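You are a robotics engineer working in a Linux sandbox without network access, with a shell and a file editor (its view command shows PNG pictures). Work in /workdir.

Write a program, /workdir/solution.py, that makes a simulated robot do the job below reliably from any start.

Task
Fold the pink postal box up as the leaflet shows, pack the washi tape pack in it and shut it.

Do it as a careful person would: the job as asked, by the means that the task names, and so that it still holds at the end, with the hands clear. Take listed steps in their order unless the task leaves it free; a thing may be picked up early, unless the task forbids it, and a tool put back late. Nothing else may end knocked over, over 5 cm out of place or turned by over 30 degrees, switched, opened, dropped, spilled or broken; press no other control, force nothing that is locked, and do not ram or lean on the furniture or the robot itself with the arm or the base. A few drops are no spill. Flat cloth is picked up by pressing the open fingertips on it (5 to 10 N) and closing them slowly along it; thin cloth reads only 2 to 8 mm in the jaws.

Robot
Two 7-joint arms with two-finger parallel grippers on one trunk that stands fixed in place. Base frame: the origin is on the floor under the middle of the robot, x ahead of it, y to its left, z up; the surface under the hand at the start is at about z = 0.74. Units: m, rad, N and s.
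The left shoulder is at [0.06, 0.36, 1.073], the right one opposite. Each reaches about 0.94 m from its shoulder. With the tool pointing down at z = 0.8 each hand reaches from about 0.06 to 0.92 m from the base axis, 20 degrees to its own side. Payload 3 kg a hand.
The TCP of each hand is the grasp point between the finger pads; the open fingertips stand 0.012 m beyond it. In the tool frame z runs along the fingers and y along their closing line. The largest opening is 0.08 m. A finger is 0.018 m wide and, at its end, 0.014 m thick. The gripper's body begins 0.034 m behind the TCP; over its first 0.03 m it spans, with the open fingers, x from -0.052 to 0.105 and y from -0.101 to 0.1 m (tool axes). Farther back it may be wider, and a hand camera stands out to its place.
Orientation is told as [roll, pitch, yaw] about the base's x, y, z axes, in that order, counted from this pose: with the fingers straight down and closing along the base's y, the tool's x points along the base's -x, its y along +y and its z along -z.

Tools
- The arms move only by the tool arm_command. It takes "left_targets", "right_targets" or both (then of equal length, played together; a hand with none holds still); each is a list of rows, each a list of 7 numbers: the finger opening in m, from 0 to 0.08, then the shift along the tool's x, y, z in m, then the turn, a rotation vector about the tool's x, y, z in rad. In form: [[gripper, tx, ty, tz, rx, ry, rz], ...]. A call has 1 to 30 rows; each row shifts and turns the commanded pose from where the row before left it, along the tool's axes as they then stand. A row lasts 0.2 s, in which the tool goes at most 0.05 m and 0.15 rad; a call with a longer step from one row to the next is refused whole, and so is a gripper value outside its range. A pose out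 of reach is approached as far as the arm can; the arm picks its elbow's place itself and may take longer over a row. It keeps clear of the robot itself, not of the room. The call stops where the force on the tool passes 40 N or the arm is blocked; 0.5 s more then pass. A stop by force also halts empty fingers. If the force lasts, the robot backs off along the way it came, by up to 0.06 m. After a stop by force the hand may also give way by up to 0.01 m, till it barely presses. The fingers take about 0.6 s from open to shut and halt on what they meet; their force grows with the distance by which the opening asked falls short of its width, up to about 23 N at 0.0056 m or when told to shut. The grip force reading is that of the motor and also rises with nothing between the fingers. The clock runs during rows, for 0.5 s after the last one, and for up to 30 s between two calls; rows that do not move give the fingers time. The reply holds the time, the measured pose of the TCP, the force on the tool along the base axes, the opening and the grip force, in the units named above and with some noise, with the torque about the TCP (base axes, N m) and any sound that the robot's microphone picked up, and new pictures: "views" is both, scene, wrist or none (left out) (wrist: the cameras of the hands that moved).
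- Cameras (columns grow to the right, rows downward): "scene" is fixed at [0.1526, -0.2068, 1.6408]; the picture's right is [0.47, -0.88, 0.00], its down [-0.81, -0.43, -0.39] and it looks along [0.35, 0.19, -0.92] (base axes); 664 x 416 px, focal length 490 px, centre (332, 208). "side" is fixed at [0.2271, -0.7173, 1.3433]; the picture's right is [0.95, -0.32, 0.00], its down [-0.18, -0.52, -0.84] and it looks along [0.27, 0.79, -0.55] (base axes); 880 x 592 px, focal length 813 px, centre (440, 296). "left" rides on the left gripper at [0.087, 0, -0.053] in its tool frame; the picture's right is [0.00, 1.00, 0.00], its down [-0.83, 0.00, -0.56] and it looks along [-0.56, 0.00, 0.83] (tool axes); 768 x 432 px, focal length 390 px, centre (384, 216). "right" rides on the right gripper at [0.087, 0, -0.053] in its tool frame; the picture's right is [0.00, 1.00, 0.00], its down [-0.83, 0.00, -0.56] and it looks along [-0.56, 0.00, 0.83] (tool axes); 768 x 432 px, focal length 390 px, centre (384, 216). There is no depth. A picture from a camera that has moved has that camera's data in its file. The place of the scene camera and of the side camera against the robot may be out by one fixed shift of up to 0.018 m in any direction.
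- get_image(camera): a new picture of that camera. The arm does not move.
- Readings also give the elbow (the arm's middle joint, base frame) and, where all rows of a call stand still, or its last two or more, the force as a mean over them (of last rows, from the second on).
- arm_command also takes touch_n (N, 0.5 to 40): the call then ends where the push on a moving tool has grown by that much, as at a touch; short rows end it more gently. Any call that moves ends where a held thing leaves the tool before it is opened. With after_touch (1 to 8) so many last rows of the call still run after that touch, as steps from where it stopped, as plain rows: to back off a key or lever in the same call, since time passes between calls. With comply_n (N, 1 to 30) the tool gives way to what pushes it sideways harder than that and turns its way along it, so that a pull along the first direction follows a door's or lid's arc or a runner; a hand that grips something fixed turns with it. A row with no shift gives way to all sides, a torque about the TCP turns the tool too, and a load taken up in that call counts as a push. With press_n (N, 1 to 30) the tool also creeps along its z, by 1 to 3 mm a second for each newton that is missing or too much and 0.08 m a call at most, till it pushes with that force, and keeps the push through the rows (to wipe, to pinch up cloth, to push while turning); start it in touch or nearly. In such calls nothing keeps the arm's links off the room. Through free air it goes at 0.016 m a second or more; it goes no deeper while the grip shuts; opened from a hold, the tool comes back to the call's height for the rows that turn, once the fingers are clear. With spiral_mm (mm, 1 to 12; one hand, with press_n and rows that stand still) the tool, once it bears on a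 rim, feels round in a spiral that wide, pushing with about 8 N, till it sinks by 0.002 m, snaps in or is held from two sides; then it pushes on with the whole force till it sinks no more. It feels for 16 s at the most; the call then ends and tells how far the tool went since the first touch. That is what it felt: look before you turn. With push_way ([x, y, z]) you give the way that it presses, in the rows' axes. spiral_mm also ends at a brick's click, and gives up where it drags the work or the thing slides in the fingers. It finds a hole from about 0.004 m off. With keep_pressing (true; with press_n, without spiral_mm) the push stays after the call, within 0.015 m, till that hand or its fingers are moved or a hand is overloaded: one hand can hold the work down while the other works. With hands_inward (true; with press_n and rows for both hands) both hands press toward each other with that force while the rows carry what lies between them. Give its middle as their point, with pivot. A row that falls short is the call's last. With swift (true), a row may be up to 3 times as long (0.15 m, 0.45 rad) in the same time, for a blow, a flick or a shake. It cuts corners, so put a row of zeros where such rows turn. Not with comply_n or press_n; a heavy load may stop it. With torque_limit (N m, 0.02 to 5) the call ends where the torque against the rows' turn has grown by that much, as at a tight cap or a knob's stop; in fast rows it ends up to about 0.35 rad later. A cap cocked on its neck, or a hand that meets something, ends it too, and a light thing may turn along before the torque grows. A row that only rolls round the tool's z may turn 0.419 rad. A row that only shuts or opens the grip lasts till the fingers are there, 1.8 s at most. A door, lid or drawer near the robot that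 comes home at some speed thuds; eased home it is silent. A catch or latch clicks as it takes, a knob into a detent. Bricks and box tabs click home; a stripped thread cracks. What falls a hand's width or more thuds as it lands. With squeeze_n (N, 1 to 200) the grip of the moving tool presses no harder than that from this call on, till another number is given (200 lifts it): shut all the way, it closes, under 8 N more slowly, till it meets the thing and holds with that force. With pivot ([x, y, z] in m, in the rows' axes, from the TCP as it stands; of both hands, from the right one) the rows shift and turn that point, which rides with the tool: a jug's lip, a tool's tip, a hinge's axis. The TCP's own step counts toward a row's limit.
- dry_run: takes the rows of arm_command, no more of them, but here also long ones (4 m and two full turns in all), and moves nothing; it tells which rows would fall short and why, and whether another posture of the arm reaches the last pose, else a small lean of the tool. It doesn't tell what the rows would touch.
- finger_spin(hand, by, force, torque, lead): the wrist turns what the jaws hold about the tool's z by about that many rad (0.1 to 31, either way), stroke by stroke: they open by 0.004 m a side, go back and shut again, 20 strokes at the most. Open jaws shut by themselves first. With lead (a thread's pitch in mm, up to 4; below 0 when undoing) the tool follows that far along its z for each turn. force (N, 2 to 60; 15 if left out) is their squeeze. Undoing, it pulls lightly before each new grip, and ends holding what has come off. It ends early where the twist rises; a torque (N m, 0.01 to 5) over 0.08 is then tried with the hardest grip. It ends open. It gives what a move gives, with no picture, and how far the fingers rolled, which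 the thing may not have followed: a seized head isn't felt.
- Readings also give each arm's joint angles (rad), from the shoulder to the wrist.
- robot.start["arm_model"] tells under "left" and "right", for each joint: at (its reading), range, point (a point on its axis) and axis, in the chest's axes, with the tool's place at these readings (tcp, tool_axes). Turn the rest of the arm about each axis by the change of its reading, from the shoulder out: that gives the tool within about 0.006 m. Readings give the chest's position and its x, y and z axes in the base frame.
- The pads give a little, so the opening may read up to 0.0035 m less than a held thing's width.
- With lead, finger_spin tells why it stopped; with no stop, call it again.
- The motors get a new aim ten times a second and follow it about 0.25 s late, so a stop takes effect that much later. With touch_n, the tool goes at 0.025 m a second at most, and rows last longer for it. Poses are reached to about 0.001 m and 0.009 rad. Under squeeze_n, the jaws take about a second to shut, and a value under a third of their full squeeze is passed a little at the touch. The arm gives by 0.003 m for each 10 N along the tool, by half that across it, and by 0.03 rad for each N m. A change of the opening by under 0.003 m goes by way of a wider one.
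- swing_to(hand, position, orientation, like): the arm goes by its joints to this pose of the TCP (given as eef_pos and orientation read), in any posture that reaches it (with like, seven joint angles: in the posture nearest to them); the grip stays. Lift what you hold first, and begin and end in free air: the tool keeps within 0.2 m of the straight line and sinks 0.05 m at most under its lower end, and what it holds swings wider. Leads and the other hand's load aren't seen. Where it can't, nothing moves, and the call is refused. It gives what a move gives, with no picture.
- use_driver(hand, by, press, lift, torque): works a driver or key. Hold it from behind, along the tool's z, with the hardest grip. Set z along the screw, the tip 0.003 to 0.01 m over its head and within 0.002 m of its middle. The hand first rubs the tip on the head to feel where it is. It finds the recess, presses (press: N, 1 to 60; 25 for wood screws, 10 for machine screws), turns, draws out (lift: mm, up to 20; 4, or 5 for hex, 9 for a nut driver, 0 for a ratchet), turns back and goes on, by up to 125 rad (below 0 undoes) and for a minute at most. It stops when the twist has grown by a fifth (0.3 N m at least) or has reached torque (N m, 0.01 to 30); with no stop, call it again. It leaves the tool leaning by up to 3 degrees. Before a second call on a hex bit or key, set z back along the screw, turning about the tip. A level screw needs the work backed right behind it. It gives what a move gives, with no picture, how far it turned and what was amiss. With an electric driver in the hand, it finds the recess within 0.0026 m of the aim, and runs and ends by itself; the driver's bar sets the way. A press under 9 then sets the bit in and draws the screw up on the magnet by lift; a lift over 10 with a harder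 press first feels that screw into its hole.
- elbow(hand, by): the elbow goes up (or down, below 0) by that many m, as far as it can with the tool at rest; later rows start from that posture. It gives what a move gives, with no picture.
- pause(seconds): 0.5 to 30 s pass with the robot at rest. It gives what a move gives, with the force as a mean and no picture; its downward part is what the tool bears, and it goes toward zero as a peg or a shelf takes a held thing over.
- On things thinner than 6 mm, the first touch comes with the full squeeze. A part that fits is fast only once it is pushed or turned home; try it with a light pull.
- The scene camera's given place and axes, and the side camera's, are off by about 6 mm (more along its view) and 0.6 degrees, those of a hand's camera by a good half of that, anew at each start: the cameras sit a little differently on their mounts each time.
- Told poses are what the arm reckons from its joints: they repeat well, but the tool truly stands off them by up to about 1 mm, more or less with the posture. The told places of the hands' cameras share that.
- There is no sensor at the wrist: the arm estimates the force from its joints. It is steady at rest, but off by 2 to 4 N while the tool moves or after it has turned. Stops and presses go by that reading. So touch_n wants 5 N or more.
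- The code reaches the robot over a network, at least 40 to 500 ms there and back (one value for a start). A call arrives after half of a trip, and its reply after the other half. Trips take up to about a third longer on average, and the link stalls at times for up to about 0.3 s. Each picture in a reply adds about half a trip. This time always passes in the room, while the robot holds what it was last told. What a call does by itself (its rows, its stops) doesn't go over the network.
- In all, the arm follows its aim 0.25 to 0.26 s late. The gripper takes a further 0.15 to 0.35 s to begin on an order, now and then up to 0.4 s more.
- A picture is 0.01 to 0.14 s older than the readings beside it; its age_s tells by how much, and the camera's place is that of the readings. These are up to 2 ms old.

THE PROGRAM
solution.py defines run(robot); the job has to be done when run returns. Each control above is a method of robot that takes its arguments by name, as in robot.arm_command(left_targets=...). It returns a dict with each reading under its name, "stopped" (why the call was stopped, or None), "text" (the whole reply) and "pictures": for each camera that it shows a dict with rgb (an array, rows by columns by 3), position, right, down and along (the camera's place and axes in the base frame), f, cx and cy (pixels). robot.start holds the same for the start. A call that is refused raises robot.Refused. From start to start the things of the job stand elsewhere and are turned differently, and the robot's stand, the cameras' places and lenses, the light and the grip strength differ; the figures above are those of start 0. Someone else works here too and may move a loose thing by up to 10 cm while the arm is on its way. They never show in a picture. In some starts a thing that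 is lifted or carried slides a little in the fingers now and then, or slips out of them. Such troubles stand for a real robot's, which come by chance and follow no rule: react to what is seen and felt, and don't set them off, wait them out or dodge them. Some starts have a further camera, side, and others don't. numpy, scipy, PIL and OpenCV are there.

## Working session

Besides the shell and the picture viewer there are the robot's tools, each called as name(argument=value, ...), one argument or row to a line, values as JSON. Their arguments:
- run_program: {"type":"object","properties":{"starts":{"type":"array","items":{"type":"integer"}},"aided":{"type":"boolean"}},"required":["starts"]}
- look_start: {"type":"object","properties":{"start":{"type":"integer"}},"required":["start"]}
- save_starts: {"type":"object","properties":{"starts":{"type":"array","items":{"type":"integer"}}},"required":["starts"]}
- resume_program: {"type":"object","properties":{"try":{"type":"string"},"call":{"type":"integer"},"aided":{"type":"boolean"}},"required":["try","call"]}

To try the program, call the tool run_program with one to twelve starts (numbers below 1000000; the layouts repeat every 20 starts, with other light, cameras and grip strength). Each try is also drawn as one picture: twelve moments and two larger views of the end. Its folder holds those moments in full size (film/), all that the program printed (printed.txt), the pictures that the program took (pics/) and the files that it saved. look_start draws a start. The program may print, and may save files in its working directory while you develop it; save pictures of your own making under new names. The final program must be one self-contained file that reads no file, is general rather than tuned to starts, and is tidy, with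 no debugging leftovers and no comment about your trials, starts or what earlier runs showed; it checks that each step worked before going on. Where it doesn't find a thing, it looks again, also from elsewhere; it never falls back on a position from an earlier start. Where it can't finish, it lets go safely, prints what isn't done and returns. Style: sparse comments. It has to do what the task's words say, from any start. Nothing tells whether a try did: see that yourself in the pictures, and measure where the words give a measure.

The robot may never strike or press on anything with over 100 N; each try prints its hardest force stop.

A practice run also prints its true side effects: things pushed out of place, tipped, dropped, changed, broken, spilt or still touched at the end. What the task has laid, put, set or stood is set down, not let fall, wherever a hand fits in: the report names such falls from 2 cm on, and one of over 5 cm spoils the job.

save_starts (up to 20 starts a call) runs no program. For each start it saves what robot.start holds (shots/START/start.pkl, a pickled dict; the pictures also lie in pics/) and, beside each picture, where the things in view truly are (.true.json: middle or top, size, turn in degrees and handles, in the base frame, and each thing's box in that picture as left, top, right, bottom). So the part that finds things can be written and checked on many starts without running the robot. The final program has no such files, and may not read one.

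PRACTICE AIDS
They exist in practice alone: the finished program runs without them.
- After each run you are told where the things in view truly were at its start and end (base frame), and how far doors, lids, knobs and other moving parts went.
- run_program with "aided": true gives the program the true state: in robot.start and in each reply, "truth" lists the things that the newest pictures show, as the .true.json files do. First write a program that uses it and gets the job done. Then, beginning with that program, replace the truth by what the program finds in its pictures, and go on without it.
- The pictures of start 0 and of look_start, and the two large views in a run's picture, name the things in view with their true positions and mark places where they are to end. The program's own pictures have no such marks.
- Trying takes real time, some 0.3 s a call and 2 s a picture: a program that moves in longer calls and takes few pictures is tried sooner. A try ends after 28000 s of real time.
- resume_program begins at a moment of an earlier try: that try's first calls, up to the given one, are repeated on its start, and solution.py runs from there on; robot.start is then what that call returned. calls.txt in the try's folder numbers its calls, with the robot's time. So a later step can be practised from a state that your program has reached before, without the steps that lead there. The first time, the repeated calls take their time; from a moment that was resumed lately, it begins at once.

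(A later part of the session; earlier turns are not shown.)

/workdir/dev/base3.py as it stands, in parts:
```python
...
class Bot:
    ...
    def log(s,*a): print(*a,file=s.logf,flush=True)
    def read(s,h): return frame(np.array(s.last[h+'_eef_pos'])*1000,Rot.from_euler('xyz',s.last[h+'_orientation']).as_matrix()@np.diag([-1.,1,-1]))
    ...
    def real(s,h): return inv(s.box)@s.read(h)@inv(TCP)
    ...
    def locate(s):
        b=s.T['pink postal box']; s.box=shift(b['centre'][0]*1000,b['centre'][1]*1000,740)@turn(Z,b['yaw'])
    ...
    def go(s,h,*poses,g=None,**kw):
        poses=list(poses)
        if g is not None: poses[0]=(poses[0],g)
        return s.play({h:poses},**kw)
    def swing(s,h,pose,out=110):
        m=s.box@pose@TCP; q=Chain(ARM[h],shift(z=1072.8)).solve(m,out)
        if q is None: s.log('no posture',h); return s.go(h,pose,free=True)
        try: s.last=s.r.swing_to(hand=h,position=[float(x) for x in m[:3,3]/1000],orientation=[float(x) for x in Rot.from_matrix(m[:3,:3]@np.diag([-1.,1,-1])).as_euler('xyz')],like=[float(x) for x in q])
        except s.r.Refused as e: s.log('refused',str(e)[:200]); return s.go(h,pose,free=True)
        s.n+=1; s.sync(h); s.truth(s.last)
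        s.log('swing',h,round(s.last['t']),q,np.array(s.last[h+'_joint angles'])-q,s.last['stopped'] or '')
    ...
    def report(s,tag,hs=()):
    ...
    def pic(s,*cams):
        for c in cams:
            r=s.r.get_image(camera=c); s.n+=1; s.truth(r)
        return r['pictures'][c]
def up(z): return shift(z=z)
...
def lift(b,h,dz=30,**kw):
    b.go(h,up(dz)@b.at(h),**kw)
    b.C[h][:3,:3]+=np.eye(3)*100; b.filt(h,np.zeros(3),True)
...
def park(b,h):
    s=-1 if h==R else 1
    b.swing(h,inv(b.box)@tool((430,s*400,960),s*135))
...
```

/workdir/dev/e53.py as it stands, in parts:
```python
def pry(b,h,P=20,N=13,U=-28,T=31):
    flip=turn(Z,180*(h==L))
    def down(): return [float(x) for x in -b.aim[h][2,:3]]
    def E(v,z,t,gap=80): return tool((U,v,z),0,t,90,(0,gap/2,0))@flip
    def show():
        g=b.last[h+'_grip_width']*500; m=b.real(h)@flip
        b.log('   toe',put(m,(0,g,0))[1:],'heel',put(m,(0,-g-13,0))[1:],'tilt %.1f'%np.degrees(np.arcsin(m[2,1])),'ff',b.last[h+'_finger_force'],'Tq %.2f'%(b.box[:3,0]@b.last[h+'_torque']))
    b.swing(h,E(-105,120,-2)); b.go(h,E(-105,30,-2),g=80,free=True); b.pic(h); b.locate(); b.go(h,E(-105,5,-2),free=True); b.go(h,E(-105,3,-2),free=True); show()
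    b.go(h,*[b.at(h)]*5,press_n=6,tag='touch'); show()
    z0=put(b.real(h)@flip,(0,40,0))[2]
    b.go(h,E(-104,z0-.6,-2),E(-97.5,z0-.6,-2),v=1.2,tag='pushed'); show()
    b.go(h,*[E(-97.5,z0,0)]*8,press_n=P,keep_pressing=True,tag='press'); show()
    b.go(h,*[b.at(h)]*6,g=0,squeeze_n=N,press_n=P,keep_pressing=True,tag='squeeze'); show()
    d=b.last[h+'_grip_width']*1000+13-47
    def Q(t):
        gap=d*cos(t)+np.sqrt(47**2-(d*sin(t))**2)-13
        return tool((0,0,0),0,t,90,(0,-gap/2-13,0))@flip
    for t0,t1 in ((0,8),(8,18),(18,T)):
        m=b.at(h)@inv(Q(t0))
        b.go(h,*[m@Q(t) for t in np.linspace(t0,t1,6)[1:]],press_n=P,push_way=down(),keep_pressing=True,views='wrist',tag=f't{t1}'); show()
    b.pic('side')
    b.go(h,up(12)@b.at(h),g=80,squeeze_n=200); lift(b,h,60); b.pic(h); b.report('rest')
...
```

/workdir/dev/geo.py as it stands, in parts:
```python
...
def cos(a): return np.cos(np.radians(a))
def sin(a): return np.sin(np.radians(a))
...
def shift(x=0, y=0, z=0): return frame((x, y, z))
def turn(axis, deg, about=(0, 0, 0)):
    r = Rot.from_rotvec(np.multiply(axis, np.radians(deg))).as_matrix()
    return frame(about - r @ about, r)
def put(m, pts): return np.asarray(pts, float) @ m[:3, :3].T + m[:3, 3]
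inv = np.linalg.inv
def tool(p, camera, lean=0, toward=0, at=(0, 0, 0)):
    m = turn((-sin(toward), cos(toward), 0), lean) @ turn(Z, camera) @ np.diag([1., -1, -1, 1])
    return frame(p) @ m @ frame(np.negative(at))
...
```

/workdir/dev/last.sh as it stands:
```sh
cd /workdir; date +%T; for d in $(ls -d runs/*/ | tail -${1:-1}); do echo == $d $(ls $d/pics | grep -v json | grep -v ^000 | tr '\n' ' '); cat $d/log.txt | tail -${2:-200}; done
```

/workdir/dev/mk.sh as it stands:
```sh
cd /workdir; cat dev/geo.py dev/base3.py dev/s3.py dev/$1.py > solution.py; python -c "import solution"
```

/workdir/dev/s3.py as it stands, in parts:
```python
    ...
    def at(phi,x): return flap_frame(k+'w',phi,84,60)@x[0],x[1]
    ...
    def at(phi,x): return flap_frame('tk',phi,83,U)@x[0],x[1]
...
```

```bash
cd /workdir; python - <<'EOF'
s=open('dev/e53.py').read()
s=s.replace('P=20,N=13','P=19,N=7.5')
a=s.index("    for t0,t1 in"); z=s.index("def job")
s=s[:a]+'''    for t0,t1 in ((0,14),(14,T)):
        m=b.at(h)@inv(Q(t0))
        b.go(h,*[up((t-t0)*.12)@m@Q(t) for t in np.linspace(t0,t1,8)[1:]],press_n=P,push_way=down(),keep_pressing=True,views='wrist',tag=f't{t1}'); show()
    b.go(h,*[up(z)@b.at(h) for z in (8,9,10,11)],g=80); lift(b,h,60,squeeze_n=200); b.pic(h); b.report('rest')
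'''+s[z:]
s=s.replace("    flip=turn(Z,180*(h==L))\n","    flip=turn(Z,180*(b.box[1,0]*(1 if h==L else -1)<0))\n")
open('dev/e53.py','w').write(s)
EOF
sh dev/mk.sh e53
```

```text
(no output)
```

run_program(
  starts=[4,0,3,9,18],
  aided=true,
)

```text
start 4: the program ran to its end; ended at 29 s after 16 calls; force stops 1, the hardest at 40 N; side effects: post box is still touched; picture: runs/054_start4/film.png
truly, at the start (base frame, m): pink postal box middle [0.369, -0.101, 0.741], turned -89.0 degrees; washi tape pack middle [0.583, 0.094, 0.75], turned 95.0 degrees; pink postal box inside top [0.373, -0.101, 0.742], turned -89.0 degrees; pink postal box left lid wing middle [0.523, 0.002, 0.741], turned to 0.0 degrees (shut 90.0, open 0.0); pink postal box left back ear middle [0.442, 0.012, 0.741], turned to 0.0 degrees (shut 90.0, open 0.0); pink postal box left inner wall middle [0.365, 0.066, 0.741], turned to 0.0 degrees (shut 90.0, open 0.0); pink postal box left wall top middle [0.366, 0.04, 0.741], turned to 0.0 degrees (shut 90.0, open 0.0); pink postal box left outer wall middle [0.366, 0.014, 0.741], turned to 0.0 degrees (shut 90.0, open 0.0); pink postal box right lid wing middle [0.527, -0.198, 0.741], turned to 0.0 degrees (shut 90.0, open 0.0); pink postal box right back ear middle [0.447, -0.211, 0.741], turned to 0.0 degrees (shut 90.0, open 0.0); letter peg middle [0.53, -0.5, 0.767], turned -90.0 degrees; letter peg middle [0.475, -0.5, 0.767], turned -90.0 degrees; pink postal box lid middle [0.523, -0.098, 0.741], turned to -0.0 degrees (shut 90.0, open 0.0); pink postal box tuck flap middle [0.596, -0.096, 0.741], turned to -0.0 degrees (shut 90.0, open 0.0); pink postal box right inner wall middle [0.373, -0.268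, 0.741], turned to 0.0 degrees (shut 90.0, open 0.0); pink postal box right wall top middle [0.372, -0.242, 0.741], turned to 0.0 degrees (shut 90.0, open 0.0)
truly, at the end (base frame, m): pink postal box middle [0.366, -0.102, 0.741], turned -89.0 degrees; washi tape pack middle [0.583, 0.094, 0.75], turned 95.0 degrees; pink postal box inside top [0.37, -0.101, 0.742], turned -89.0 degrees; pink postal box front wall middle [0.289, -0.103, 0.741], turned to 1.0 degrees (shut 90.0, open 0.0); pink postal box left outer wall middle [0.364, 0.013, 0.741], turned to 0.2 degrees (shut 90.0, open 0.0); pink postal box left front ear middle [0.288, 0.009, 0.741], turned to 0.0 degrees (shut 90.0, open 0.0); pink postal box back wall middle [0.444, -0.1, 0.741], turned to 0.0 degrees (shut 90.0, open 0.0); pink postal box right front ear middle [0.292, -0.214, 0.741], turned to 0.0 degrees (shut 90.0, open 0.0); pink postal box right outer wall middle [0.368, -0.216, 0.741], turned to 0.3 degrees (shut 90.0, open 0.0); pink postal box right wall top middle [0.369, -0.243, 0.741], turned to 0.0 degrees (shut 90.0, open 0.0); pink postal box right back ear middle [0.444, -0.212, 0.741], turned to 0.2 degrees (shut 90.0, open 0.0); pink postal box lid middle [0.52, -0.099, 0.741], turned to -0.0 degrees (shut 90.0, open 0.0); pink postal box right inner wall middle [0.369, -0.269, 0.741], turned to 0.0 degrees (shut 90.0, open 0.0); pink postal box left lid wing middle [0.521, 0.001, 0.741], turned to 0.0 degrees (shut 90.0, open 0.0); letter peg middle [0.42, -0.5, 0.767], turned -90.0 degrees; pink postal box right lid wing middle [0.524, -0.199, 0.741], turned to 0.0 degrees (shut 90.0, open 0.0)
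truly, parts that move: pink postal box left lid wing turns from 90 (shut) to 0 (open) degrees: 0 at the start, 0 to 0 on the way, 0 at the end; pink postal box left back ear turns from 90 (shut) to 0 (open) degrees: 0 at the start, 0 to 0 on the way, 0 at the end; pink postal box left inner wall turns from 90 (shut) to 0 (open) degrees: 0 at the start, 0 to 0 on the way, -0 at the end; pink postal box left wall top turns from 90 (shut) to 0 (open) degrees: 0 at the start, 0 to 0 on the way, -0 at the end; pink postal box left outer wall turns from 90 (shut) to 0 (open) degrees: 0 at the start, 0 to 0.5 on the way, 0.2 at the end; pink postal box right lid wing turns from 90 (shut) to 0 (open) degrees: 0 at the start, 0 to 0 on the way, 0 at the end; pink postal box right back ear turns from 90 (shut) to 0 (open) degrees: 0 at the start, 0 to 0.2 on the way, 0.2 at the end; pink postal box lid turns from 90 (shut) to 0 (open) degrees: -0 at the start, -0.1 to -0 on the way, -0 at the end

start 0: the program ran to its end; ended at 26 s after 15 calls; force stops 1, the hardest at 40 N; side effects: post box is still touched; picture: runs/054_start0/film.png
truly, at the start (base frame, m): pink postal box middle [0.399, -0.103, 0.741], turned -75.0 degrees; washi tape pack middle [0.577, 0.136, 0.75], turned 153.0 degrees; pink postal box inside top [0.403, -0.102, 0.742], turned -75.0 degrees; pink postal box left lid wing middle [0.525, 0.034, 0.741], turned to 0.0 degrees (shut 90.0, open 0.0); pink postal box left back ear middle [0.445, 0.024, 0.741], turned to 0.0 degrees (shut 90.0, open 0.0); letter peg middle [0.53, -0.45, 0.767], turned -90.0 degrees; pink postal box left inner wall middle [0.357, 0.059, 0.741], turned to 0.0 degrees (shut 90.0, open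 0.0); letter peg middle [0.475, -0.45, 0.767], turned -90.0 degrees; pink postal box left wall top middle [0.364, 0.034, 0.741], turned to 0.0 degrees (shut 90.0, open 0.0); pink postal box left outer wall middle [0.37, 0.009, 0.741], turned to 0.0 degrees (shut 90.0, open 0.0); letter rack middle [0.475, -0.45, 0.75], turned -90.0 degrees; letter peg middle [0.42, -0.45, 0.767], turned -90.0 degrees; pink postal box lid middle [0.548, -0.064, 0.741], turned to -0.0 degrees (shut 90.0, open 0.0); pink postal box tuck flap middle [0.619, -0.046, 0.741], turned to -0.0 degrees (shut 90.0, open 0.0); pink postal box back wall middle [0.474, -0.083, 0.741], turned to -0.0 degrees (shut 90.0, open 0.0); pink postal box right inner wall middle [0.441, -0.264, 0.741], turned to 0.0 degrees (shut 90.0, open 0.0)
truly, at the end (base frame, m): pink postal box middle [0.404, -0.102, 0.741], turned -75.0 degrees; washi tape pack middle [0.577, 0.136, 0.75], turned 153.0 degrees; pink postal box inside top [0.408, -0.101, 0.742], turned -75.0 degrees; pink postal box front wall middle [0.329, -0.122, 0.741], turned to 1.1 degrees (shut 90.0, open 0.0); pink postal box left front ear middle [0.302, -0.014, 0.741], turned to 0.0 degrees (shut 90.0, open 0.0); pink postal box left outer wall middle [0.374, 0.009, 0.741], turned to 0.7 degrees (shut 90.0, open 0.0); pink postal box right front ear middle [0.359, -0.229, 0.741], turned to 0.0 degrees (shut 90.0, open 0.0); pink postal box back wall middle [0.479, -0.082, 0.741], turned to 0.0 degrees (shut 90.0, open 0.0); pink postal box right outer wall middle [0.433, -0.213, 0.741], turned to 0.1 degrees (shut 90.0, open 0.0); pink postal box right wall top middle [0.44, -0.239, 0.741], turned to -0.0 degrees (shut 90.0, open 0.0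); pink postal box right back ear middle [0.506, -0.19, 0.741], turned to 0.0 degrees (shut 90.0, open 0.0); pink postal box right inner wall middle [0.446, -0.264, 0.741], turned to -0.0 degrees (shut 90.0, open 0.0); letter peg middle [0.42, -0.45, 0.767], turned -90.0 degrees; letter peg middle [0.475, -0.45, 0.767], turned -90.0 degrees; pink postal box lid middle [0.552, -0.063, 0.741], turned to -0.0 degrees (shut 90.0, open 0.0); pink postal box left lid wing middle [0.529, 0.035, 0.741], turned to 0.0 degrees (shut 90.0, open 0.0)
truly, parts that move: pink postal box left lid wing turns from 90 (shut) to 0 (open) degrees: 0 at the start, 0 to 0 on the way, 0 at the end; pink postal box left back ear turns from 90 (shut) to 0 (open) degrees: 0 at the start, 0 to 0 on the way, 0 at the end; pink postal box left inner wall turns from 90 (shut) to 0 (open) degrees: 0 at the start, 0 to 0 on the way, -0 at the end; pink postal box left wall top turns from 90 (shut) to 0 (open) degrees: 0 at the start, 0 to 0 on the way, -0 at the end; pink postal box left outer wall turns from 90 (shut) to 0 (open) degrees: 0 at the start, 0 to 0.7 on the way, 0.7 at the end; pink postal box lid turns from 90 (shut) to 0 (open) degrees: -0 at the start, -0 to -0 on the way, -0 at the end; pink postal box tuck flap turns from 90 (shut) to 0 (open) degrees: -0 at the start, -0 to -0 on the way, -0 at the end; pink postal box back wall turns from 90 (shut) to 0 (open) degrees: -0 at the start, -0 to -0 on the way, 0 at the end

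start 3: the program ran to its end; ended at 27 s after 15 calls; force stops 1, the hardest at 40 N; side effects: post box is still touched; picture: runs/054_start3/film.png
truly, at the start (base frame, m): pink postal box middle [0.494, -0.013, 0.741], turned 102.0 degrees; washi tape pack middle [0.733, 0.068, 0.75], turned -172.0 degrees; pink postal box inside top [0.49, -0.014, 0.742], turned 102.0 degrees; pink postal box left inner wall middle [0.529, -0.176, 0.741], turned to 0.0 degrees (shut 90.0, open 0.0); pink postal box left wall top middle [0.523, -0.151, 0.741], turned to 0.0 degrees (shut 90.0, open 0.0); leaflet middle [0.833, -0.217, 0.873], turned -92.0 degrees; pink postal box left outer wall middle [0.518, -0.125, 0.741], turned to -0.0 degrees (shut 90.0, open 0.0); pink postal box left front ear middle [0.591, -0.106, 0.741], turned to -0.0 degrees (shut 90.0, open 0.0); pink postal box left back ear middle [0.443, -0.138, 0.741], turned to 0.0 degrees (shut 90.0, open 0.0); pink postal box right front ear middle [0.545, 0.112, 0.741], turned to -0.0 degrees (shut 90.0, open 0.0); letter peg middle [0.58, -0.55, 0.767], turned -90.0 degrees; pink postal box right inner wall middle [0.459, 0.151, 0.741], turned to -0.0 degrees (shut 90.0, open 0.0); letter peg middle [0.525, -0.55, 0.767], turned -90.0 degrees; pink postal box right wall top middle [0.464, 0.125, 0.741], turned to -0.0 degrees (shut 90.0, open 0.0); letter rack middle [0.525, -0.55, 0.75], turned -90.0 degrees; pink postal box right outer wall middle [0.47, 0.1, 0.741], turned to -0.0 degrees (shut 90.0, open 0.0)
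truly, at the end (base frame, m): pink postal box middle [0.493, -0.015, 0.741], turned 102.0 degrees; washi tape pack middle [0.733, 0.068, 0.75], turned -172.0 degrees; pink postal box inside top [0.489, -0.016, 0.742], turned 102.0 degrees; pink postal box front wall middle [0.568, 0.001, 0.741], turned to 0.1 degrees (shut 90.0, open 0.0); pink postal box left front ear middle [0.59, -0.109, 0.741], turned to 0.0 degrees (shut 90.0, open 0.0); pink postal box left outer wall middle [0.516, -0.128, 0.741], turned to 0.1 degrees (shut 90.0, open 0.0); pink postal box left wall top middle [0.521, -0.153, 0.741], turned to -0.0 degrees (shut 90.0, open 0.0); pink postal box back wall middle [0.417, -0.031, 0.741], turned to 0.0 degrees (shut 90.0, open 0.0); pink postal box right front ear middle [0.544, 0.11, 0.741], turned to 0.0 degrees (shut 90.0, open 0.0); pink postal box left inner wall middle [0.527, -0.179, 0.741], turned to -0.0 degrees (shut 90.0, open 0.0); pink postal box right outer wall middle [0.469, 0.098, 0.741], turned to 0.0 degrees (shut 90.0, open 0.0); pink postal box left back ear middle [0.441, -0.14, 0.741], turned to 0.1 degrees (shut 90.0, open 0.0); pink postal box right wall top middle [0.464, 0.123, 0.741], turned to -0.0 degrees (shut 90.0, open 0.0); pink postal box right back ear middle [0.396, 0.079, 0.741], turned to 0.0 degrees (shut 90.0, open 0.0); pink postal box right inner wall middle [0.459, 0.149, 0.741], turned to -0.0 degrees (shut 90.0, open 0.0); pink postal box lid middle [0.342, -0.046, 0.741], turned to -0.1 degrees (shut 90.0, open 0.0)
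truly, parts that move: pink postal box left inner wall turns from 90 (shut) to 0 (open) degrees: 0 at the start, 0 to 0 on the way, -0 at the end; pink postal box left wall top turns from 90 (shut) to 0 (open) degrees: 0 at the start, 0 to 0 on the way, -0 at the end; pink postal box left outer wall turns from 90 (shut) to 0 (open) degrees: -0 at the start, -0 to 0.1 on the way, 0.1 at the end; pink postal box left front ear turns from 90 (shut) to 0 (open) degrees: -0 at the start, -0 to -0 on the way, 0 at the end; pink postal box left back ear turns from 90 (shut) to 0 (open) degrees: 0 at the start, 0 to 0.1 on the way, 0.1 at the end; pink postal box right front ear turns from 90 (shut) to 0 (open) degrees: -0 at the start, -0 to -0 on the way, 0 at the end; pink postal box right inner wall turns from 90 (shut) to 0 (open) degrees: -0 at the start, -0 to -0 on the way, -0 at the end; pink postal box right wall top turns from 90 (shut) to 0 (open) degrees: -0 at the start, -0 to -0 on the way, -0 at the end

start 9: the program ran to its end; ended at 34 s after 17 calls; force stops 1, the hardest at 60 N; side effects: none; picture: runs/054_start9/film.png
truly, at the start (base frame, m): pink postal box middle [0.339, -0.023, 0.741], turned -88.0 degrees; washi tape pack middle [0.55, 0.141, 0.75], turned 139.0 degrees; pink postal box inside top [0.343, -0.023, 0.742], turned -88.0 degrees; leaflet middle [0.734, -0.065, 0.873], turned -90.0 degrees; letter peg middle [0.48, -0.45, 0.767], turned -90.0 degrees; pink postal box right lid wing middle [0.498, -0.118, 0.741], turned to 0.0 degrees (shut 90.0, open 0.0); letter peg middle [0.425, -0.45, 0.767], turned -90.0 degrees; pink postal box right back ear middle [0.419, -0.132, 0.741], turned to 0.0 degrees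 (shut 90.0, open 0.0); letter rack middle [0.425, -0.45, 0.75], turned -90.0 degrees; pink postal box left lid wing middle [0.492, 0.082, 0.741], turned to 0.0 degrees (shut 90.0, open 0.0); pink postal box tuck flap middle [0.566, -0.015, 0.741], turned to -0.0 degrees (shut 90.0, open 0.0); letter peg middle [0.37, -0.45, 0.767], turned -90.0 degrees; pink postal box left back ear middle [0.411, 0.091, 0.741], turned to 0.0 degrees (shut 90.0, open 0.0); pink postal box right inner wall middle [0.344, -0.19, 0.741], turned to 0.0 degrees (shut 90.0, open 0.0); pink postal box lid middle [0.493, -0.018, 0.741], turned to -0.0 degrees (shut 90.0, open 0.0); pink postal box left inner wall middle [0.333, 0.144, 0.741], turned to 0.0 degrees (shut 90.0, open 0.0)
truly, at the end (base frame, m): pink postal box middle [0.338, -0.027, 0.741], turned -89.0 degrees; washi tape pack middle [0.55, 0.141, 0.75], turned 139.0 degrees; pink postal box inside top [0.342, -0.027, 0.742], turned -89.0 degrees; pink postal box front wall middle [0.261, -0.028, 0.742], turned to 1.3 degrees (shut 90.0, open 0.0); pink postal box left front ear middle [0.26, 0.083, 0.742], turned to 1.3 degrees (shut 90.0, open 0.0); pink postal box left outer wall middle [0.336, 0.088, 0.741], turned to 0.5 degrees (shut 90.0, open 0.0); pink postal box left wall top middle [0.336, 0.114, 0.741], turned to 0.1 degrees (shut 90.0, open 0.0); pink postal box back wall middle [0.416, -0.025, 0.741], turned to 0.0 degrees (shut 90.0, open 0.0); pink postal box right front ear middle [0.265, -0.14, 0.742], turned to 0.3 degrees (shut 90.0, open 0.0); pink postal box left inner wall middle [0.335, 0.14, 0.742], turned to 0.0 degrees (shut 90.0, open 0.0); pink postal box left back ear middle [0.412, 0.086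, 0.741], turned to 0.7 degrees (shut 90.0, open 0.0); pink postal box right outer wall middle [0.341, -0.142, 0.741], turned to 0.2 degrees (shut 90.0, open 0.0); pink postal box right wall top middle [0.341, -0.168, 0.741], turned to -0.1 degrees (shut 90.0, open 0.0); pink postal box right back ear middle [0.417, -0.137, 0.741], turned to 0.2 degrees (shut 90.0, open 0.0); pink postal box lid middle [0.492, -0.024, 0.741], turned to 0.0 degrees (shut 90.0, open 0.0); pink postal box right inner wall middle [0.342, -0.194, 0.741], turned to -0.1 degrees (shut 90.0, open 0.0)
truly, parts that move: pink postal box right lid wing turns from 90 (shut) to 0 (open) degrees: 0 at the start, 0 to 0 on the way, 0 at the end; pink postal box right back ear turns from 90 (shut) to 0 (open) degrees: 0 at the start, 0 to 0.2 on the way, 0.2 at the end; pink postal box left lid wing turns from 90 (shut) to 0 (open) degrees: 0 at the start, 0 to 0 on the way, 0 at the end; pink postal box tuck flap turns from 90 (shut) to 0 (open) degrees: -0 at the start, -0 to -0 on the way, -0 at the end; pink postal box left back ear turns from 90 (shut) to 0 (open) degrees: 0 at the start, 0 to 0.7 on the way, 0.7 at the end; pink postal box right inner wall turns from 90 (shut) to 0 (open) degrees: 0 at the start, -0.1 to 0 on the way, -0.1 at the end; pink postal box lid turns from 90 (shut) to 0 (open) degrees: -0 at the start, -0 to -0 on the way, 0 at the end; pink postal box left inner wall turns from 90 (shut) to 0 (open) degrees: 0 at the start, 0 to 0 on the way, 0 at the end

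start 18: the program ran to its end; ended at 27 s after 15 calls; force stops 0; side effects: post box is still touched; picture: runs/054_start18/film.png
truly, at the start (base frame, m): pink postal box middle [0.684, -0.105, 0.741], turned 162.0 degrees; washi tape pack middle [0.702, 0.075, 0.75], turned -124.0 degrees; pink postal box inside top [0.683, -0.109, 0.742], turned 162.0 degrees; pink postal box lid middle [0.636, -0.251, 0.741], turned to -0.0 degrees (shut 90.0, open 0.0); pink postal box tuck flap middle [0.613, -0.321, 0.741], turned to -0.0 degrees (shut 90.0, open 0.0); pink postal box right lid wing middle [0.54, -0.222, 0.741], turned to 0.0 degrees (shut 90.0, open 0.0); pink postal box back wall middle [0.66, -0.179, 0.741], turned to -0.0 degrees (shut 90.0, open 0.0); pink postal box left lid wing middle [0.731, -0.284, 0.741], turned to 0.0 degrees (shut 90.0, open 0.0); pink postal box right back ear middle [0.554, -0.142, 0.741], turned to 0.0 degrees (shut 90.0, open 0.0); pink postal box left back ear middle [0.766, -0.211, 0.741], turned to 0.0 degrees (shut 90.0, open 0.0); letter peg middle [0.67, -0.5, 0.767], turned -90.0 degrees; pink postal box right outer wall middle [0.574, -0.069, 0.741], turned to -0.0 degrees (shut 90.0, open 0.0); pink postal box right wall top middle [0.549, -0.061, 0.741], turned to -0.0 degrees (shut 90.0, open 0.0); letter peg middle [0.725, -0.5, 0.767], turned -90.0 degrees; pink postal box left outer wall middle [0.793, -0.14, 0.741], turned to -0.0 degrees (shut 90.0, open 0.0); pink postal box right inner wall middle [0.525, -0.053, 0.741], turned to -0.0 degrees (shut 90.0, open 0.0)
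truly, at the end (base frame, m): pink postal box middle [0.686, -0.106, 0.741], turned 162.0 degrees; washi tape pack middle [0.702, 0.075, 0.75], turned -124.0 degrees; pink postal box inside top [0.684, -0.11, 0.742], turned 162.0 degrees; pink postal box front wall middle [0.71, -0.033, 0.742], turned to 1.2 degrees (shut 90.0, open 0.0); pink postal box left front ear middle [0.815, -0.069, 0.741], turned to 0.0 degrees (shut 90.0, open 0.0); pink postal box left outer wall middle [0.795, -0.142, 0.741], turned to 0.2 degrees (shut 90.0, open 0.0); pink postal box left wall top middle [0.82, -0.151, 0.741], turned to -0.0 degrees (shut 90.0, open 0.0); pink postal box back wall middle [0.661, -0.18, 0.741], turned to 0.0 degrees (shut 90.0, open 0.0); pink postal box right front ear middle [0.603, 0.001, 0.742], turned to 0.0 degrees (shut 90.0, open 0.0); pink postal box left inner wall middle [0.844, -0.159, 0.741], turned to -0.0 degrees (shut 90.0, open 0.0); pink postal box left back ear middle [0.768, -0.213, 0.741], turned to 0.0 degrees (shut 90.0, open 0.0); pink postal box right outer wall middle [0.576, -0.07, 0.741], turned to 0.1 degrees (shut 90.0, open 0.0); pink postal box right wall top middle [0.551, -0.062, 0.741], turned to -0.0 degrees (shut 90.0, open 0.0); pink postal box right back ear middle [0.556, -0.143, 0.741], turned to 0.1 degrees (shut 90.0, open 0.0); pink postal box right inner wall middle [0.527, -0.054, 0.741], turned to -0.0 degrees (shut 90.0, open 0.0); pink postal box lid middle [0.637, -0.252, 0.741], turned to -0.0 degrees (shut 90.0, open 0.0)
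truly, parts that move: pink postal box lid turns from 90 (shut) to 0 (open) degrees: -0 at the start, -0 to -0 on the way, -0 at the end; pink postal box tuck flap turns from 90 (shut) to 0 (open) degrees: -0 at the start, -0 to -0 on the way, -0 at the end; pink postal box right lid wing turns from 90 (shut) to 0 (open) degrees: 0 at the start, 0 to 0 on the way, 0 at the end; pink postal box back wall turns from 90 (shut) to 0 (open) degrees: -0 at the start, -0 to -0 on the way, 0 at the end; pink postal box left lid wing turns from 90 (shut) to 0 (open) degrees: 0 at the start, 0 to 0 on the way, 0 at the end; pink postal box right back ear turns from 90 (shut) to 0 (open) degrees: 0 at the start, 0 to 0.1 on the way, 0.1 at the end; pink postal box left back ear turns from 90 (shut) to 0 (open) degrees: 0 at the start, 0 to 0 on the way, 0 at the end; pink postal box right outer wall turns from 90 (shut) to 0 (open) degrees: -0 at the start, -0 to 0.1 on the way, 0.1 at the end
```

```bash
cd /workdir; sh dev/last.sh 5 | grep -v ^swing | cut -c1-200
```

```text
02:26:04
== runs/054_start0/ 003_scene.png 006_left.png 016_left.png 017_side.png 018_scene.png
   toe [-105.3    2.4] heel [-12.4   5.9] tilt -2.1 ff 0.1 Tq -0.06
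[9:13] touch l[-28 -65 1] e[0 0 0] F[-1 1 5] g79.8 |box[-0 0 1] 0/0
   toe [-104.4    0.1] heel [-11.7   2.7] tilt -1.6 ff 0.1 Tq -0.36
[10:15] pushed l[-28 -61 1] e[0 -3.3 0 ] F[0 -3 5] g80.0 |box[-0 0 1] 0/0
   toe [-100.9   -0. ] heel [-7.9  2.1] tilt -1.3 ff 0.2 Tq -0.60
[11:17] press l[-27 -59 1] e[0 0 0] F[-1 -5 16] g80.0 |box[-0 2 1] 0/0
   toe [-98.8  -0. ] heel [-5.8  1.7] tilt -1.0 ff 0.1 Tq 0.23
[12:24] squeeze l[-27 -59 1] e[0 0 0] F[-2 -3 18] g79.8 |box[-0 2 1] 0/0
   toe [-98.6  -0. ] heel [-5.8  1.7] tilt -1.0 ff 6.3 Tq 0.11
[13:25] STOP t14 l[-27 -56 5] e[0 0 0] F[1 1 -2] g73.1 |box[0 4 1] 0/0 !!stopped in row 5 (left hand): the force on the tool passed its limit at 40 N (the readings are from after the stop); the comman
== runs/054_start18/ 003_scene.png 007_left.png 016_left.png 017_side.png 018_scene.png
   toe [-104.5    2.1] heel [-11.7   5.4] tilt -2.0 ff 0.0 Tq 0.00
[9:14] touch l[-28 -65 1] e[0 0 0] F[2 -0 6] g79.9 |box[0 -0 1] 0/0
   toe [-104.8    0.2] heel [-11.9   2.6] tilt -1.5 ff 0.0 Tq -0.45
[10:16] pushed l[-29 -60 1] e[-0.6 -2.5 0.4] F[1 -6 4] g79.9 |box[1 1 1] 0/0
   toe [-100.     0.2] heel [-7.1  2.9] tilt -1.7 ff 0.4 Tq -0.21
[11:18] press l[-30 -58 1] e[0 0 0] F[6 -4 19] g79.9 |box[-1 3 1] 0/0
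   toe [-98.1   0.1] heel [-5.3  1.7] tilt -1.0 ff 0.0 Tq 0.20
[12:24] squeeze l[-30 -58 1] e[0 0 0] F[5 -4 17] g79.6 |box[-1 3 1] 0/0
   toe [-97.9   0.1] heel [-5.3  1.7] tilt -1.0 ff 6.8 Tq 0.31
[13:26] STOP t14 l[-31 -53 6] e[0 0 0] F[2 3 18] g65.9 |box[-2 3 1] 0/0 !!left hand out of reach, approached as far as the arm can: row 5 (row 5: the arm is stretched; short by 0.002 m and 0.035 rad)
== runs/054_start3/ 003_scene.png 006_left.png 016_left.png 017_side.png 018_scene.png
   toe [-105.5    3.3] heel [-12.7   6.6] tilt -2.0 ff 0.1 Tq -0.14
[9:13] touch l[-28 -66 1] e[0 0 0] F[4 3 5] g79.9 |box[0 0 1] 0/0
   toe [-105.5    0.2] heel [-12.7   2.3] tilt -1.3 ff 0.0 Tq -0.45
[10:15] pushed l[-27 -61 1] e[0.5 -3.1 0.4] F[2 -4 3] g79.9 |box[0 1 1] 0/0
   toe [-100.5    0.2] heel [-7.7  3. ] tilt -1.7 ff 0.1 Tq -0.34
[11:17] press l[-28 -60 1] e[0 0 0] F[6 -1 19] g79.9 |box[-1 2 1] 0/0
   toe [-99.9   0.2] heel [-7.   1.8] tilt -1.0 ff 0.1 Tq 0.25
[12:24] squeeze l[-28 -60 1] e[0 0 0] F[5 -2 18] g79.6 |box[-1 2 1] 0/0
   toe [-99.5   0.2] heel [-7.   1.8] tilt -1.0 ff 6.5 Tq 0.31
[13:26] STOP t14 l[-29 -52 10] e[0 0 0] F[1 2 3] g61.5 |box[-1 1 1] 0/0 !!stopped in row 7 (left hand): the force on the tool passed its limit at 40 N (the readings are from after the stop); the comma
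== runs/054_start4/ 003_scene.png 007_left.png 016_left.png 017_left.png 018_side.png 019_scene.png
   toe [-105.     3.1] heel [-12.1   6.6] tilt -2.1 ff 0.0 Tq -0.21
[9:13] touch l[-27 -64 -0] e[0 0 0] F[3 1 5] g79.8 |box[0 0 1] 0/0
   toe [-104.1   -1.9] heel [-11.4   2.3] tilt -2.6 ff 0.0 Tq 0.16
[10:15] pushed l[-27 -58 0] e[0.6 -0.9 1.4] F[2 -2 6] g79.4 |box[0 4 1] 0/0
   toe [-98.1  -1.2] heel [-5.7  2.3] tilt -2.1 ff 0.1 Tq 0.20
[11:17] press l[-27 -58 1] e[0 0 0] F[-3 -6 19] g78.8 |box[0 4 1] 0/0
   toe [-97.5  -0. ] heel [-5.7  1.7] tilt -1.1 ff 0.1 Tq 0.68
[12:24] squeeze l[-27 -57 1] e[0 0 0] F[-0 -2 18] g78.0 |box[1 5 1] 0/0
   toe [-96.2   0.4] heel [-5.2  1.8] tilt -0.9 ff 6.3 Tq 0.61
[13:26] t14 l[-27 -50 10] e[0 0 0] F[3 9 18] g60.6 |box[1 3 1] 0/0
   toe [-79.4  16.2] heel [-7.5  0.4] tilt 12.4 ff 1.5 Tq 0.90
[14:28] STOP t31 l[-28 -41 16] e[0 0 0] F[4 2 2] g32.4 |box[1 -3 1] 0/0 !!stopped in row 7 (left hand): the force on the tool passed its limit at 40 N (the readings are from after the stop); the comma
== runs/054_start9/ 003_scene.png 007_left.png 016_left.png 017_left.png 020_side.png 021_scene.png
   toe [-105.4    2.7] heel [-12.5   6. ] tilt -2.0 ff 0.1 Tq 0.04
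[9:15] touch l[-28 -65 1] e[0 0 0] F[-1 -2 7] g79.9 |box[0 0 1] 0/0
   toe [-105.2    0.3] heel [-12.3   2.7] tilt -1.5 ff 0.1 Tq -0.13
[10:17] pushed l[-28 -60 2] e[0.3 -2.3 0.5] F[-3 -7 8] g79.9 |box[0 1 1] 0/0
   toe [-99.7   0.4] heel [-6.9  3.2] tilt -1.7 ff 0.5 Tq -0.45
[11:19] press l[-27 -59 1] e[0 0 0] F[-4 -7 20] g79.9 |box[0 2 1] 0/0
   toe [-98.8   0.1] heel [-5.9  1.7] tilt -1.0 ff 0.1 Tq 0.38
[12:26] squeeze l[-27 -59 1] e[0 0 0] F[-2 -6 17] g79.9 |box[0 3 1] 0/0
   toe [-98.6   0.1] heel [-5.7  1.7] tilt -1.0 ff 7.3 Tq 0.35
[13:28] t14 l[-27 -50 9] e[0 0 0] F[-1 5 15] g55.8 |box[0 1 1] 0/0
   toe [-77.3  14.3] heel [-9.8  0.7] tilt 11.4 ff 2.2 Tq 0.98
[14:31] t31 l[-27 -44 10] e[0 0 0] F[0 1 1] g2.0 |box[ 0 -15 1] 0/0
   toe [-44.7  10.8] heel [-31.7   3.2] tilt 30.1 ff 0.0 Tq -0.05
[15:33] STOP l[-27 -48 18] e[0 0 0] F[-0 1 -2] g35.3 |box[3 -3 1] -1/0 !!stopped in row 3 (left hand): the force on the tool passed its limit at 60 N (the readings are from after the stop); the comman
```

```bash
cd /workdir; cat runs/051*/log.txt | cut -c1-150 | grep -v ^swing | head -20; python - <<'EOF'
s=open('dev/e53.py').read()
s=s.replace('P=19,N=7.5','P=26,N=12')
a=s.index("    b.go(h,*[b.at(h)]*6,g=0,squeeze_n"); z=s.index("    d=b.last")
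s=s[:a]+'''    b.go(h,*[shift(0,k*.6)@b.at(h) for k in range(1,7)],press_n=P,keep_pressing=True,tag='preload'); show()
    b.go(h,*[b.at(h)]*2,g=60,squeeze_n=N,press_n=P,keep_pressing=True,tag='squeeze'); show()
'''+s[z:]
s=s.replace("((0,14),(14,T))","((0,4),(4,8),(8,14),(14,22))").replace("np.linspace(t0,t1,8)","np.linspace(t0,t1,4)").replace("*.12","*.08")
open('dev/e53.py','w').write(s)
EOF
sh dev/mk.sh e53
```

```text
[6:11] A r[0 39 3] e[0 0 0] F[3 -1 6] g80.0 |box[0 0 1] 0/0
[7:14] 0,0,30 r[0 40 3] e[0 0 0] F[1 2 6] g80.0 |box[-0 -1 1] 2/0
[8:17] 40,0,0 r[40 39 3] e[0 0 0] F[-3 2 9] g80.0 |box[18 1 1] 2/0
[9:18] STOP -40,0,-30 r[29 40 3] e[0 0 0] F[1 2 -1] g80.0 |box[15 2 1] 1/0 !!stopped in row 5 (right hand): the force on the tool passed its limit at 
[17:31] B r[-0 78 3] e[0 0 0] F[1 2 4] g80.0 |box[0 0 1] 0/0
[18:33] 0,0,30 r[1 78 3] e[0 0 0] F[-1 3 5] g80.0 |box[2 -0 1] 3/0
[19:34] 40,0,0 r[40 78 3] e[0 0 0] F[-0 0 6] g80.0 |box[21 2 1] 2/0
[20:36] -40,0,-30 r[0 79 3] e[0 0 0] F[1 2 4] g80.0 |box[8 5 1] 0/0
[26:48] C r[1 40 5] e[0 0 0] F[1 3 2] g80.0 |box[0 0 1] 0/0
[27:50] 0,0,30 r[0 40 3] e[0 0 0] F[1 3 4] g80.0 |box[1 -2 1] 1/0
[28:52] 40,0,0 r[41 39 3] e[0 0 0] F[-1 2 6] g80.0 |box[11 -2 1] 2/0
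[29:53] -40,0,-30 r[1 39 3] e[0 0 0] F[2 2 4] g80.0 |box[4 1 1] 1/0
[35:66] D r[-0 40 2] e[0 0 0] F[3 1 11] g79.6 |box[0 0 1] 0/0
[36:66] STOP 0,0,30 r[-1 39 3] e[0 0 0] F[0 2 1] g80.0 |box[-1 0 1] 0/0 !!stopped in row 1 (right hand): the force on the tool passed its limit at 40 
```

run_program(
  starts=[0,9],
  aided=true,
)

```text
start 0: the program ran to its end; ended at 16 s after 13 calls; force stops 1, the hardest at 40 N; side effects: post box is still touched; picture: runs/055_start0/film.png
truly, at the start (base frame, m): pink postal box middle [0.399, -0.103, 0.741], turned -75.0 degrees; washi tape pack middle [0.577, 0.136, 0.75], turned 153.0 degrees; pink postal box inside top [0.403, -0.102, 0.742], turned -75.0 degrees; pink postal box left lid wing middle [0.525, 0.034, 0.741], turned to 0.0 degrees (shut 90.0, open 0.0); pink postal box left back ear middle [0.445, 0.024, 0.741], turned to 0.0 degrees (shut 90.0, open 0.0); letter peg middle [0.53, -0.45, 0.767], turned -90.0 degrees; pink postal box left inner wall middle [0.357, 0.059, 0.741], turned to 0.0 degrees (shut 90.0, open 0.0); letter peg middle [0.475, -0.45, 0.767], turned -90.0 degrees; pink postal box left wall top middle [0.364, 0.034, 0.741], turned to 0.0 degrees (shut 90.0, open 0.0); pink postal box left outer wall middle [0.37, 0.009, 0.741], turned to 0.0 degrees (shut 90.0, open 0.0); letter rack middle [0.475, -0.45, 0.75], turned -90.0 degrees; letter peg middle [0.42, -0.45, 0.767], turned -90.0 degrees; pink postal box lid middle [0.548, -0.064, 0.741], turned to -0.0 degrees (shut 90.0, open 0.0); pink postal box tuck flap middle [0.619, -0.046, 0.741], turned to -0.0 degrees (shut 90.0, open 0.0); pink postal box back wall middle [0.474, -0.083, 0.741], turned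 to -0.0 degrees (shut 90.0, open 0.0); pink postal box right inner wall middle [0.441, -0.264, 0.741], turned to 0.0 degrees (shut 90.0, open 0.0)
truly, at the end (base frame, m): pink postal box middle [0.403, -0.102, 0.741], turned -75.0 degrees; washi tape pack middle [0.577, 0.136, 0.75], turned 153.0 degrees; pink postal box inside top [0.407, -0.101, 0.742], turned -75.0 degrees; pink postal box front wall middle [0.328, -0.121, 0.741], turned to 0.1 degrees (shut 90.0, open 0.0); pink postal box left front ear middle [0.302, -0.013, 0.741], turned to 0.0 degrees (shut 90.0, open 0.0); pink postal box left outer wall middle [0.374, 0.009, 0.741], turned to 0.0 degrees (shut 90.0, open 0.0); pink postal box right front ear middle [0.358, -0.229, 0.741], turned to 0.0 degrees (shut 90.0, open 0.0); pink postal box back wall middle [0.478, -0.082, 0.741], turned to -0.0 degrees (shut 90.0, open 0.0); pink postal box right outer wall middle [0.432, -0.213, 0.741], turned to 0.2 degrees (shut 90.0, open 0.0); pink postal box left back ear middle [0.449, 0.025, 0.741], turned to 0.0 degrees (shut 90.0, open 0.0); pink postal box right wall top middle [0.439, -0.239, 0.741], turned to -0.0 degrees (shut 90.0, open 0.0); pink postal box right back ear middle [0.505, -0.191, 0.741], turned to 0.0 degrees (shut 90.0, open 0.0); pink postal box right inner wall middle [0.445, -0.264, 0.741], turned to -0.0 degrees (shut 90.0, open 0.0); letter peg middle [0.42, -0.45, 0.767], turned -90.0 degrees; letter peg middle [0.475, -0.45, 0.767], turned -90.0 degrees; pink postal box lid middle [0.552, -0.063, 0.741], turned to 0.0 degrees (shut 90.0, open 0.0)
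truly, parts that move: pink postal box left lid wing turns from 90 (shut) to 0 (open) degrees: 0 at the start, 0 to 0 on the way, 0 at the end; pink postal box left back ear turns from 90 (shut) to 0 (open) degrees: 0 at the start, 0 to 0 on the way, 0 at the end; pink postal box left inner wall turns from 90 (shut) to 0 (open) degrees: 0 at the start, 0 to 0 on the way, -0 at the end; pink postal box left wall top turns from 90 (shut) to 0 (open) degrees: 0 at the start, 0 to 0 on the way, -0 at the end; pink postal box left outer wall turns from 90 (shut) to 0 (open) degrees: 0 at the start, 0 to 0 on the way, 0 at the end; pink postal box lid turns from 90 (shut) to 0 (open) degrees: -0 at the start, -0 to -0 on the way, 0 at the end; pink postal box tuck flap turns from 90 (shut) to 0 (open) degrees: -0 at the start, -0 to -0 on the way, -0 at the end; pink postal box back wall turns from 90 (shut) to 0 (open) degrees: -0 at the start, -0 to -0 on the way, -0 at the end

start 9: the program ran to its end; ended at 23 s after 15 calls; force stops 1, the hardest at 40 N; side effects: post box is still touched; picture: runs/055_start9/film.png
truly, at the start (base frame, m): pink postal box middle [0.339, -0.023, 0.741], turned -88.0 degrees; washi tape pack middle [0.55, 0.141, 0.75], turned 139.0 degrees; pink postal box inside top [0.343, -0.023, 0.742], turned -88.0 degrees; leaflet middle [0.734, -0.065, 0.873], turned -90.0 degrees; letter peg middle [0.48, -0.45, 0.767], turned -90.0 degrees; pink postal box right lid wing middle [0.498, -0.118, 0.741], turned to 0.0 degrees (shut 90.0, open 0.0); letter peg middle [0.425, -0.45, 0.767], turned -90.0 degrees; pink postal box right back ear middle [0.419, -0.132, 0.741], turned to 0.0 degrees (shut 90.0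, open 0.0); letter rack middle [0.425, -0.45, 0.75], turned -90.0 degrees; pink postal box left lid wing middle [0.492, 0.082, 0.741], turned to 0.0 degrees (shut 90.0, open 0.0); pink postal box tuck flap middle [0.566, -0.015, 0.741], turned to -0.0 degrees (shut 90.0, open 0.0); letter peg middle [0.37, -0.45, 0.767], turned -90.0 degrees; pink postal box left back ear middle [0.411, 0.091, 0.741], turned to 0.0 degrees (shut 90.0, open 0.0); pink postal box right inner wall middle [0.344, -0.19, 0.741], turned to 0.0 degrees (shut 90.0, open 0.0); pink postal box lid middle [0.493, -0.018, 0.741], turned to -0.0 degrees (shut 90.0, open 0.0); pink postal box left inner wall middle [0.333, 0.144, 0.741], turned to 0.0 degrees (shut 90.0, open 0.0)
truly, at the end (base frame, m): pink postal box middle [0.345, -0.023, 0.741], turned -88.0 degrees; washi tape pack middle [0.55, 0.141, 0.75], turned 139.0 degrees; pink postal box inside top [0.349, -0.023, 0.742], turned -88.0 degrees; pink postal box front wall middle [0.268, -0.025, 0.741], turned to 0.9 degrees (shut 90.0, open 0.0); pink postal box left front ear middle [0.266, 0.086, 0.741], turned to 0.0 degrees (shut 90.0, open 0.0); pink postal box left outer wall middle [0.341, 0.092, 0.741], turned to 0.2 degrees (shut 90.0, open 0.0); pink postal box right front ear middle [0.272, -0.136, 0.741], turned to 0.1 degrees (shut 90.0, open 0.0); pink postal box back wall middle [0.422, -0.021, 0.741], turned to -0.0 degrees (shut 90.0, open 0.0); pink postal box left inner wall middle [0.34, 0.144, 0.741], turned to -0.0 degrees (shut 90.0, open 0.0); pink postal box right outer wall middle [0.348, -0.138, 0.741], turned to 0.2 degrees (shut 90.0, open 0.0); pink postal box left back ear middle [0.417, 0.091, 0.741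], turned to 0.0 degrees (shut 90.0, open 0.0); pink postal box right wall top middle [0.349, -0.164, 0.741], turned to 0.0 degrees (shut 90.0, open 0.0); pink postal box right back ear middle [0.424, -0.132, 0.741], turned to 0.0 degrees (shut 90.0, open 0.0); pink postal box right inner wall middle [0.35, -0.19, 0.741], turned to 0.0 degrees (shut 90.0, open 0.0); letter peg middle [0.425, -0.45, 0.767], turned -90.0 degrees; letter peg middle [0.48, -0.45, 0.767], turned -90.0 degrees
truly, parts that move: pink postal box right lid wing turns from 90 (shut) to 0 (open) degrees: 0 at the start, 0 to 0 on the way, 0 at the end; pink postal box right back ear turns from 90 (shut) to 0 (open) degrees: 0 at the start, 0 to 0 on the way, 0 at the end; pink postal box left lid wing turns from 90 (shut) to 0 (open) degrees: 0 at the start, 0 to 0 on the way, 0 at the end; pink postal box tuck flap turns from 90 (shut) to 0 (open) degrees: -0 at the start, -0 to -0 on the way, -0 at the end; pink postal box left back ear turns from 90 (shut) to 0 (open) degrees: 0 at the start, 0 to 0 on the way, 0 at the end; pink postal box right inner wall turns from 90 (shut) to 0 (open) degrees: 0 at the start, 0 to 0 on the way, 0 at the end; pink postal box lid turns from 90 (shut) to 0 (open) degrees: -0 at the start, -0 to -0 on the way, -0 at the end; pink postal box left inner wall turns from 90 (shut) to 0 (open) degrees: 0 at the start, 0 to 0 on the way, -0 at the end
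```

```bash
cd /workdir; sh dev/last.sh 2 | grep -v ^swing | cut -c1-160
```

```text
02:27:27
== runs/055_start0/ 003_scene.png 006_left.png 014_side.png 015_scene.png
   toe [-104.8    2.5] heel [-11.8   5.6] tilt -1.9 ff 0.2 Tq -0.10
[9:13] touch l[-28 -65 1] e[0 0 0] F[-1 1 6] g79.8 |box[-0 0 1] 0/0
   toe [-104.8    0. ] heel [-12.    2.3] tilt -1.4 ff 0.1 Tq -0.42
[10:15] pushed l[-28 -62 1] e[0.4 -4 0.3] F[1 -7 8] g80.0 |box[-0 0 1] 0/0
   toe [-101.5    0.1] heel [-8.6  2.4] tilt -1.4 ff 0.3 Tq -0.68
[11:16] STOP press l[-26 -58 1] e[0 0 0] F[1 2 1] g80.0 |box[0 4 1] 0/0 !!stopped in row 2 (left hand): the force on the tool passed its limit at 40 N (the read
== runs/055_start9/ 003_scene.png 007_left.png 017_side.png 018_scene.png
   toe [-104.8    3.1] heel [-11.9   6.2] tilt -1.9 ff 0.0 Tq 0.04
[9:15] touch l[-29 -65 1] e[0 0 0] F[-1 -2 6] g79.9 |box[0 0 1] 0/0
   toe [-104.5    0.2] heel [-11.6   3. ] tilt -1.7 ff 0.0 Tq -0.10
[10:17] pushed l[-28 -60 2] e[0.3 -2.2 0.6] F[-3 -7 4] g79.9 |box[0 1 1] 0/0
   toe [-99.7   0.6] heel [-6.8  3. ] tilt -1.5 ff 0.5 Tq -0.17
[11:19] press l[-27 -59 1] e[0 0 0] F[-5 -8 26] g79.9 |box[0 2 1] 0/0
   toe [-99.2   0.1] heel [-6.3  1.7] tilt -1.0 ff 0.1 Tq 0.31
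[12:21] preload l[-27 -59 1] e[0 0 0] F[-7 -16 28] g79.9 |box[0 2 1] 0/0
   toe [-99.1   0.1] heel [-6.2  1.7] tilt -1.0 ff 0.0 Tq 0.35
[13:22] STOP squeeze l[-27 -57 1] e[0 0 0] F[1 -1 1] g79.9 |box[0 6 1] 0/0 !!stopped in row 1 (left hand): the force on the tool passed its limit at 40 N (the r
```

```bash
cd /workdir; cat > dev/e56.py <<'EOF'
def pry(b,h,M,P=12,N=5,T=25,Lf=48.6):
    flip=turn(Z,180*(h==L))
    def down(): return [float(x) for x in -b.aim[h][2,:3]]
    def E(v,z,t,gap=80): return M@tool((0,v-Lf,z),0,t,90,(0,gap/2,0))@flip
    def toe(): return put(inv(M)@b.real(h)@flip,(0,40,0))
    def show():
        g=b.last[h+'_grip_width']*500; m=inv(M)@b.real(h)@flip
        b.log('   toe',put(m,(0,g,0))[1:],'heel',put(m,(0,-g-13,0))[1:],'tilt %.1f'%np.degrees(np.arcsin(m[2,1])),'ff',b.last[h+'_finger_force'])
    b.swing(h,E(-5,120,-2)); b.go(h,E(-5,30,-2),g=80,free=True); b.pic(h); b.locate(); b.go(h,E(-7,3,-2),free=True); b.go(h,E(-5,1,-2),free=True); show()
    b.go(h,E(-4,.5,-2),E(3,.5,-2),v=2,tag='pushed'); show()
    b.go(h,*[E(3,.5,-.7)]*8,press_n=P,keep_pressing=True,tag='press'); show()
    b.go(h,*[b.at(h)]*2,g=62,squeeze_n=N,press_n=P,keep_pressing=True,tag='squeeze'); show()
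    d=b.last[h+'_grip_width']*1000+13-Lf
    def Q(t):
        gap=d*cos(t)+np.sqrt(Lf**2-(d*sin(t))**2)-13
        return M@tool((0,0,0),0,t,90,(0,-gap/2-13,0))@flip
    for t0,t1 in ((0,4),(4,8),(8,15),(15,T)):
        m=b.at(h)@inv(Q(t0))
        b.go(h,*[up((t-t0)*.08)@m@Q(t) for t in np.linspace(t0,t1,4)[1:]],press_n=P,push_way=down(),keep_pressing=True,views='wrist',tag=f't{t1}'); show()
    b.go(h,*[up(z)@b.at(h) for z in (8,9,10,11)],g=80); lift(b,h,60,squeeze_n=200); b.pic(h); b.report('rest')
def job(b):
    park(b,R); park(b,L); b.pic('scene'); b.locate()
    for h,s,N in ((L,-1,4),(R,1,7)):
        try: pry(b,h,shift(s*88.4,-71)@turn(Z,90*s),N=N,P=5+1.6*N)
        except Stop: b.go(h,up(60)@b.at(h))
        park(b,h)
EOF
sh dev/mk.sh e56
```

```text
(no output)
```

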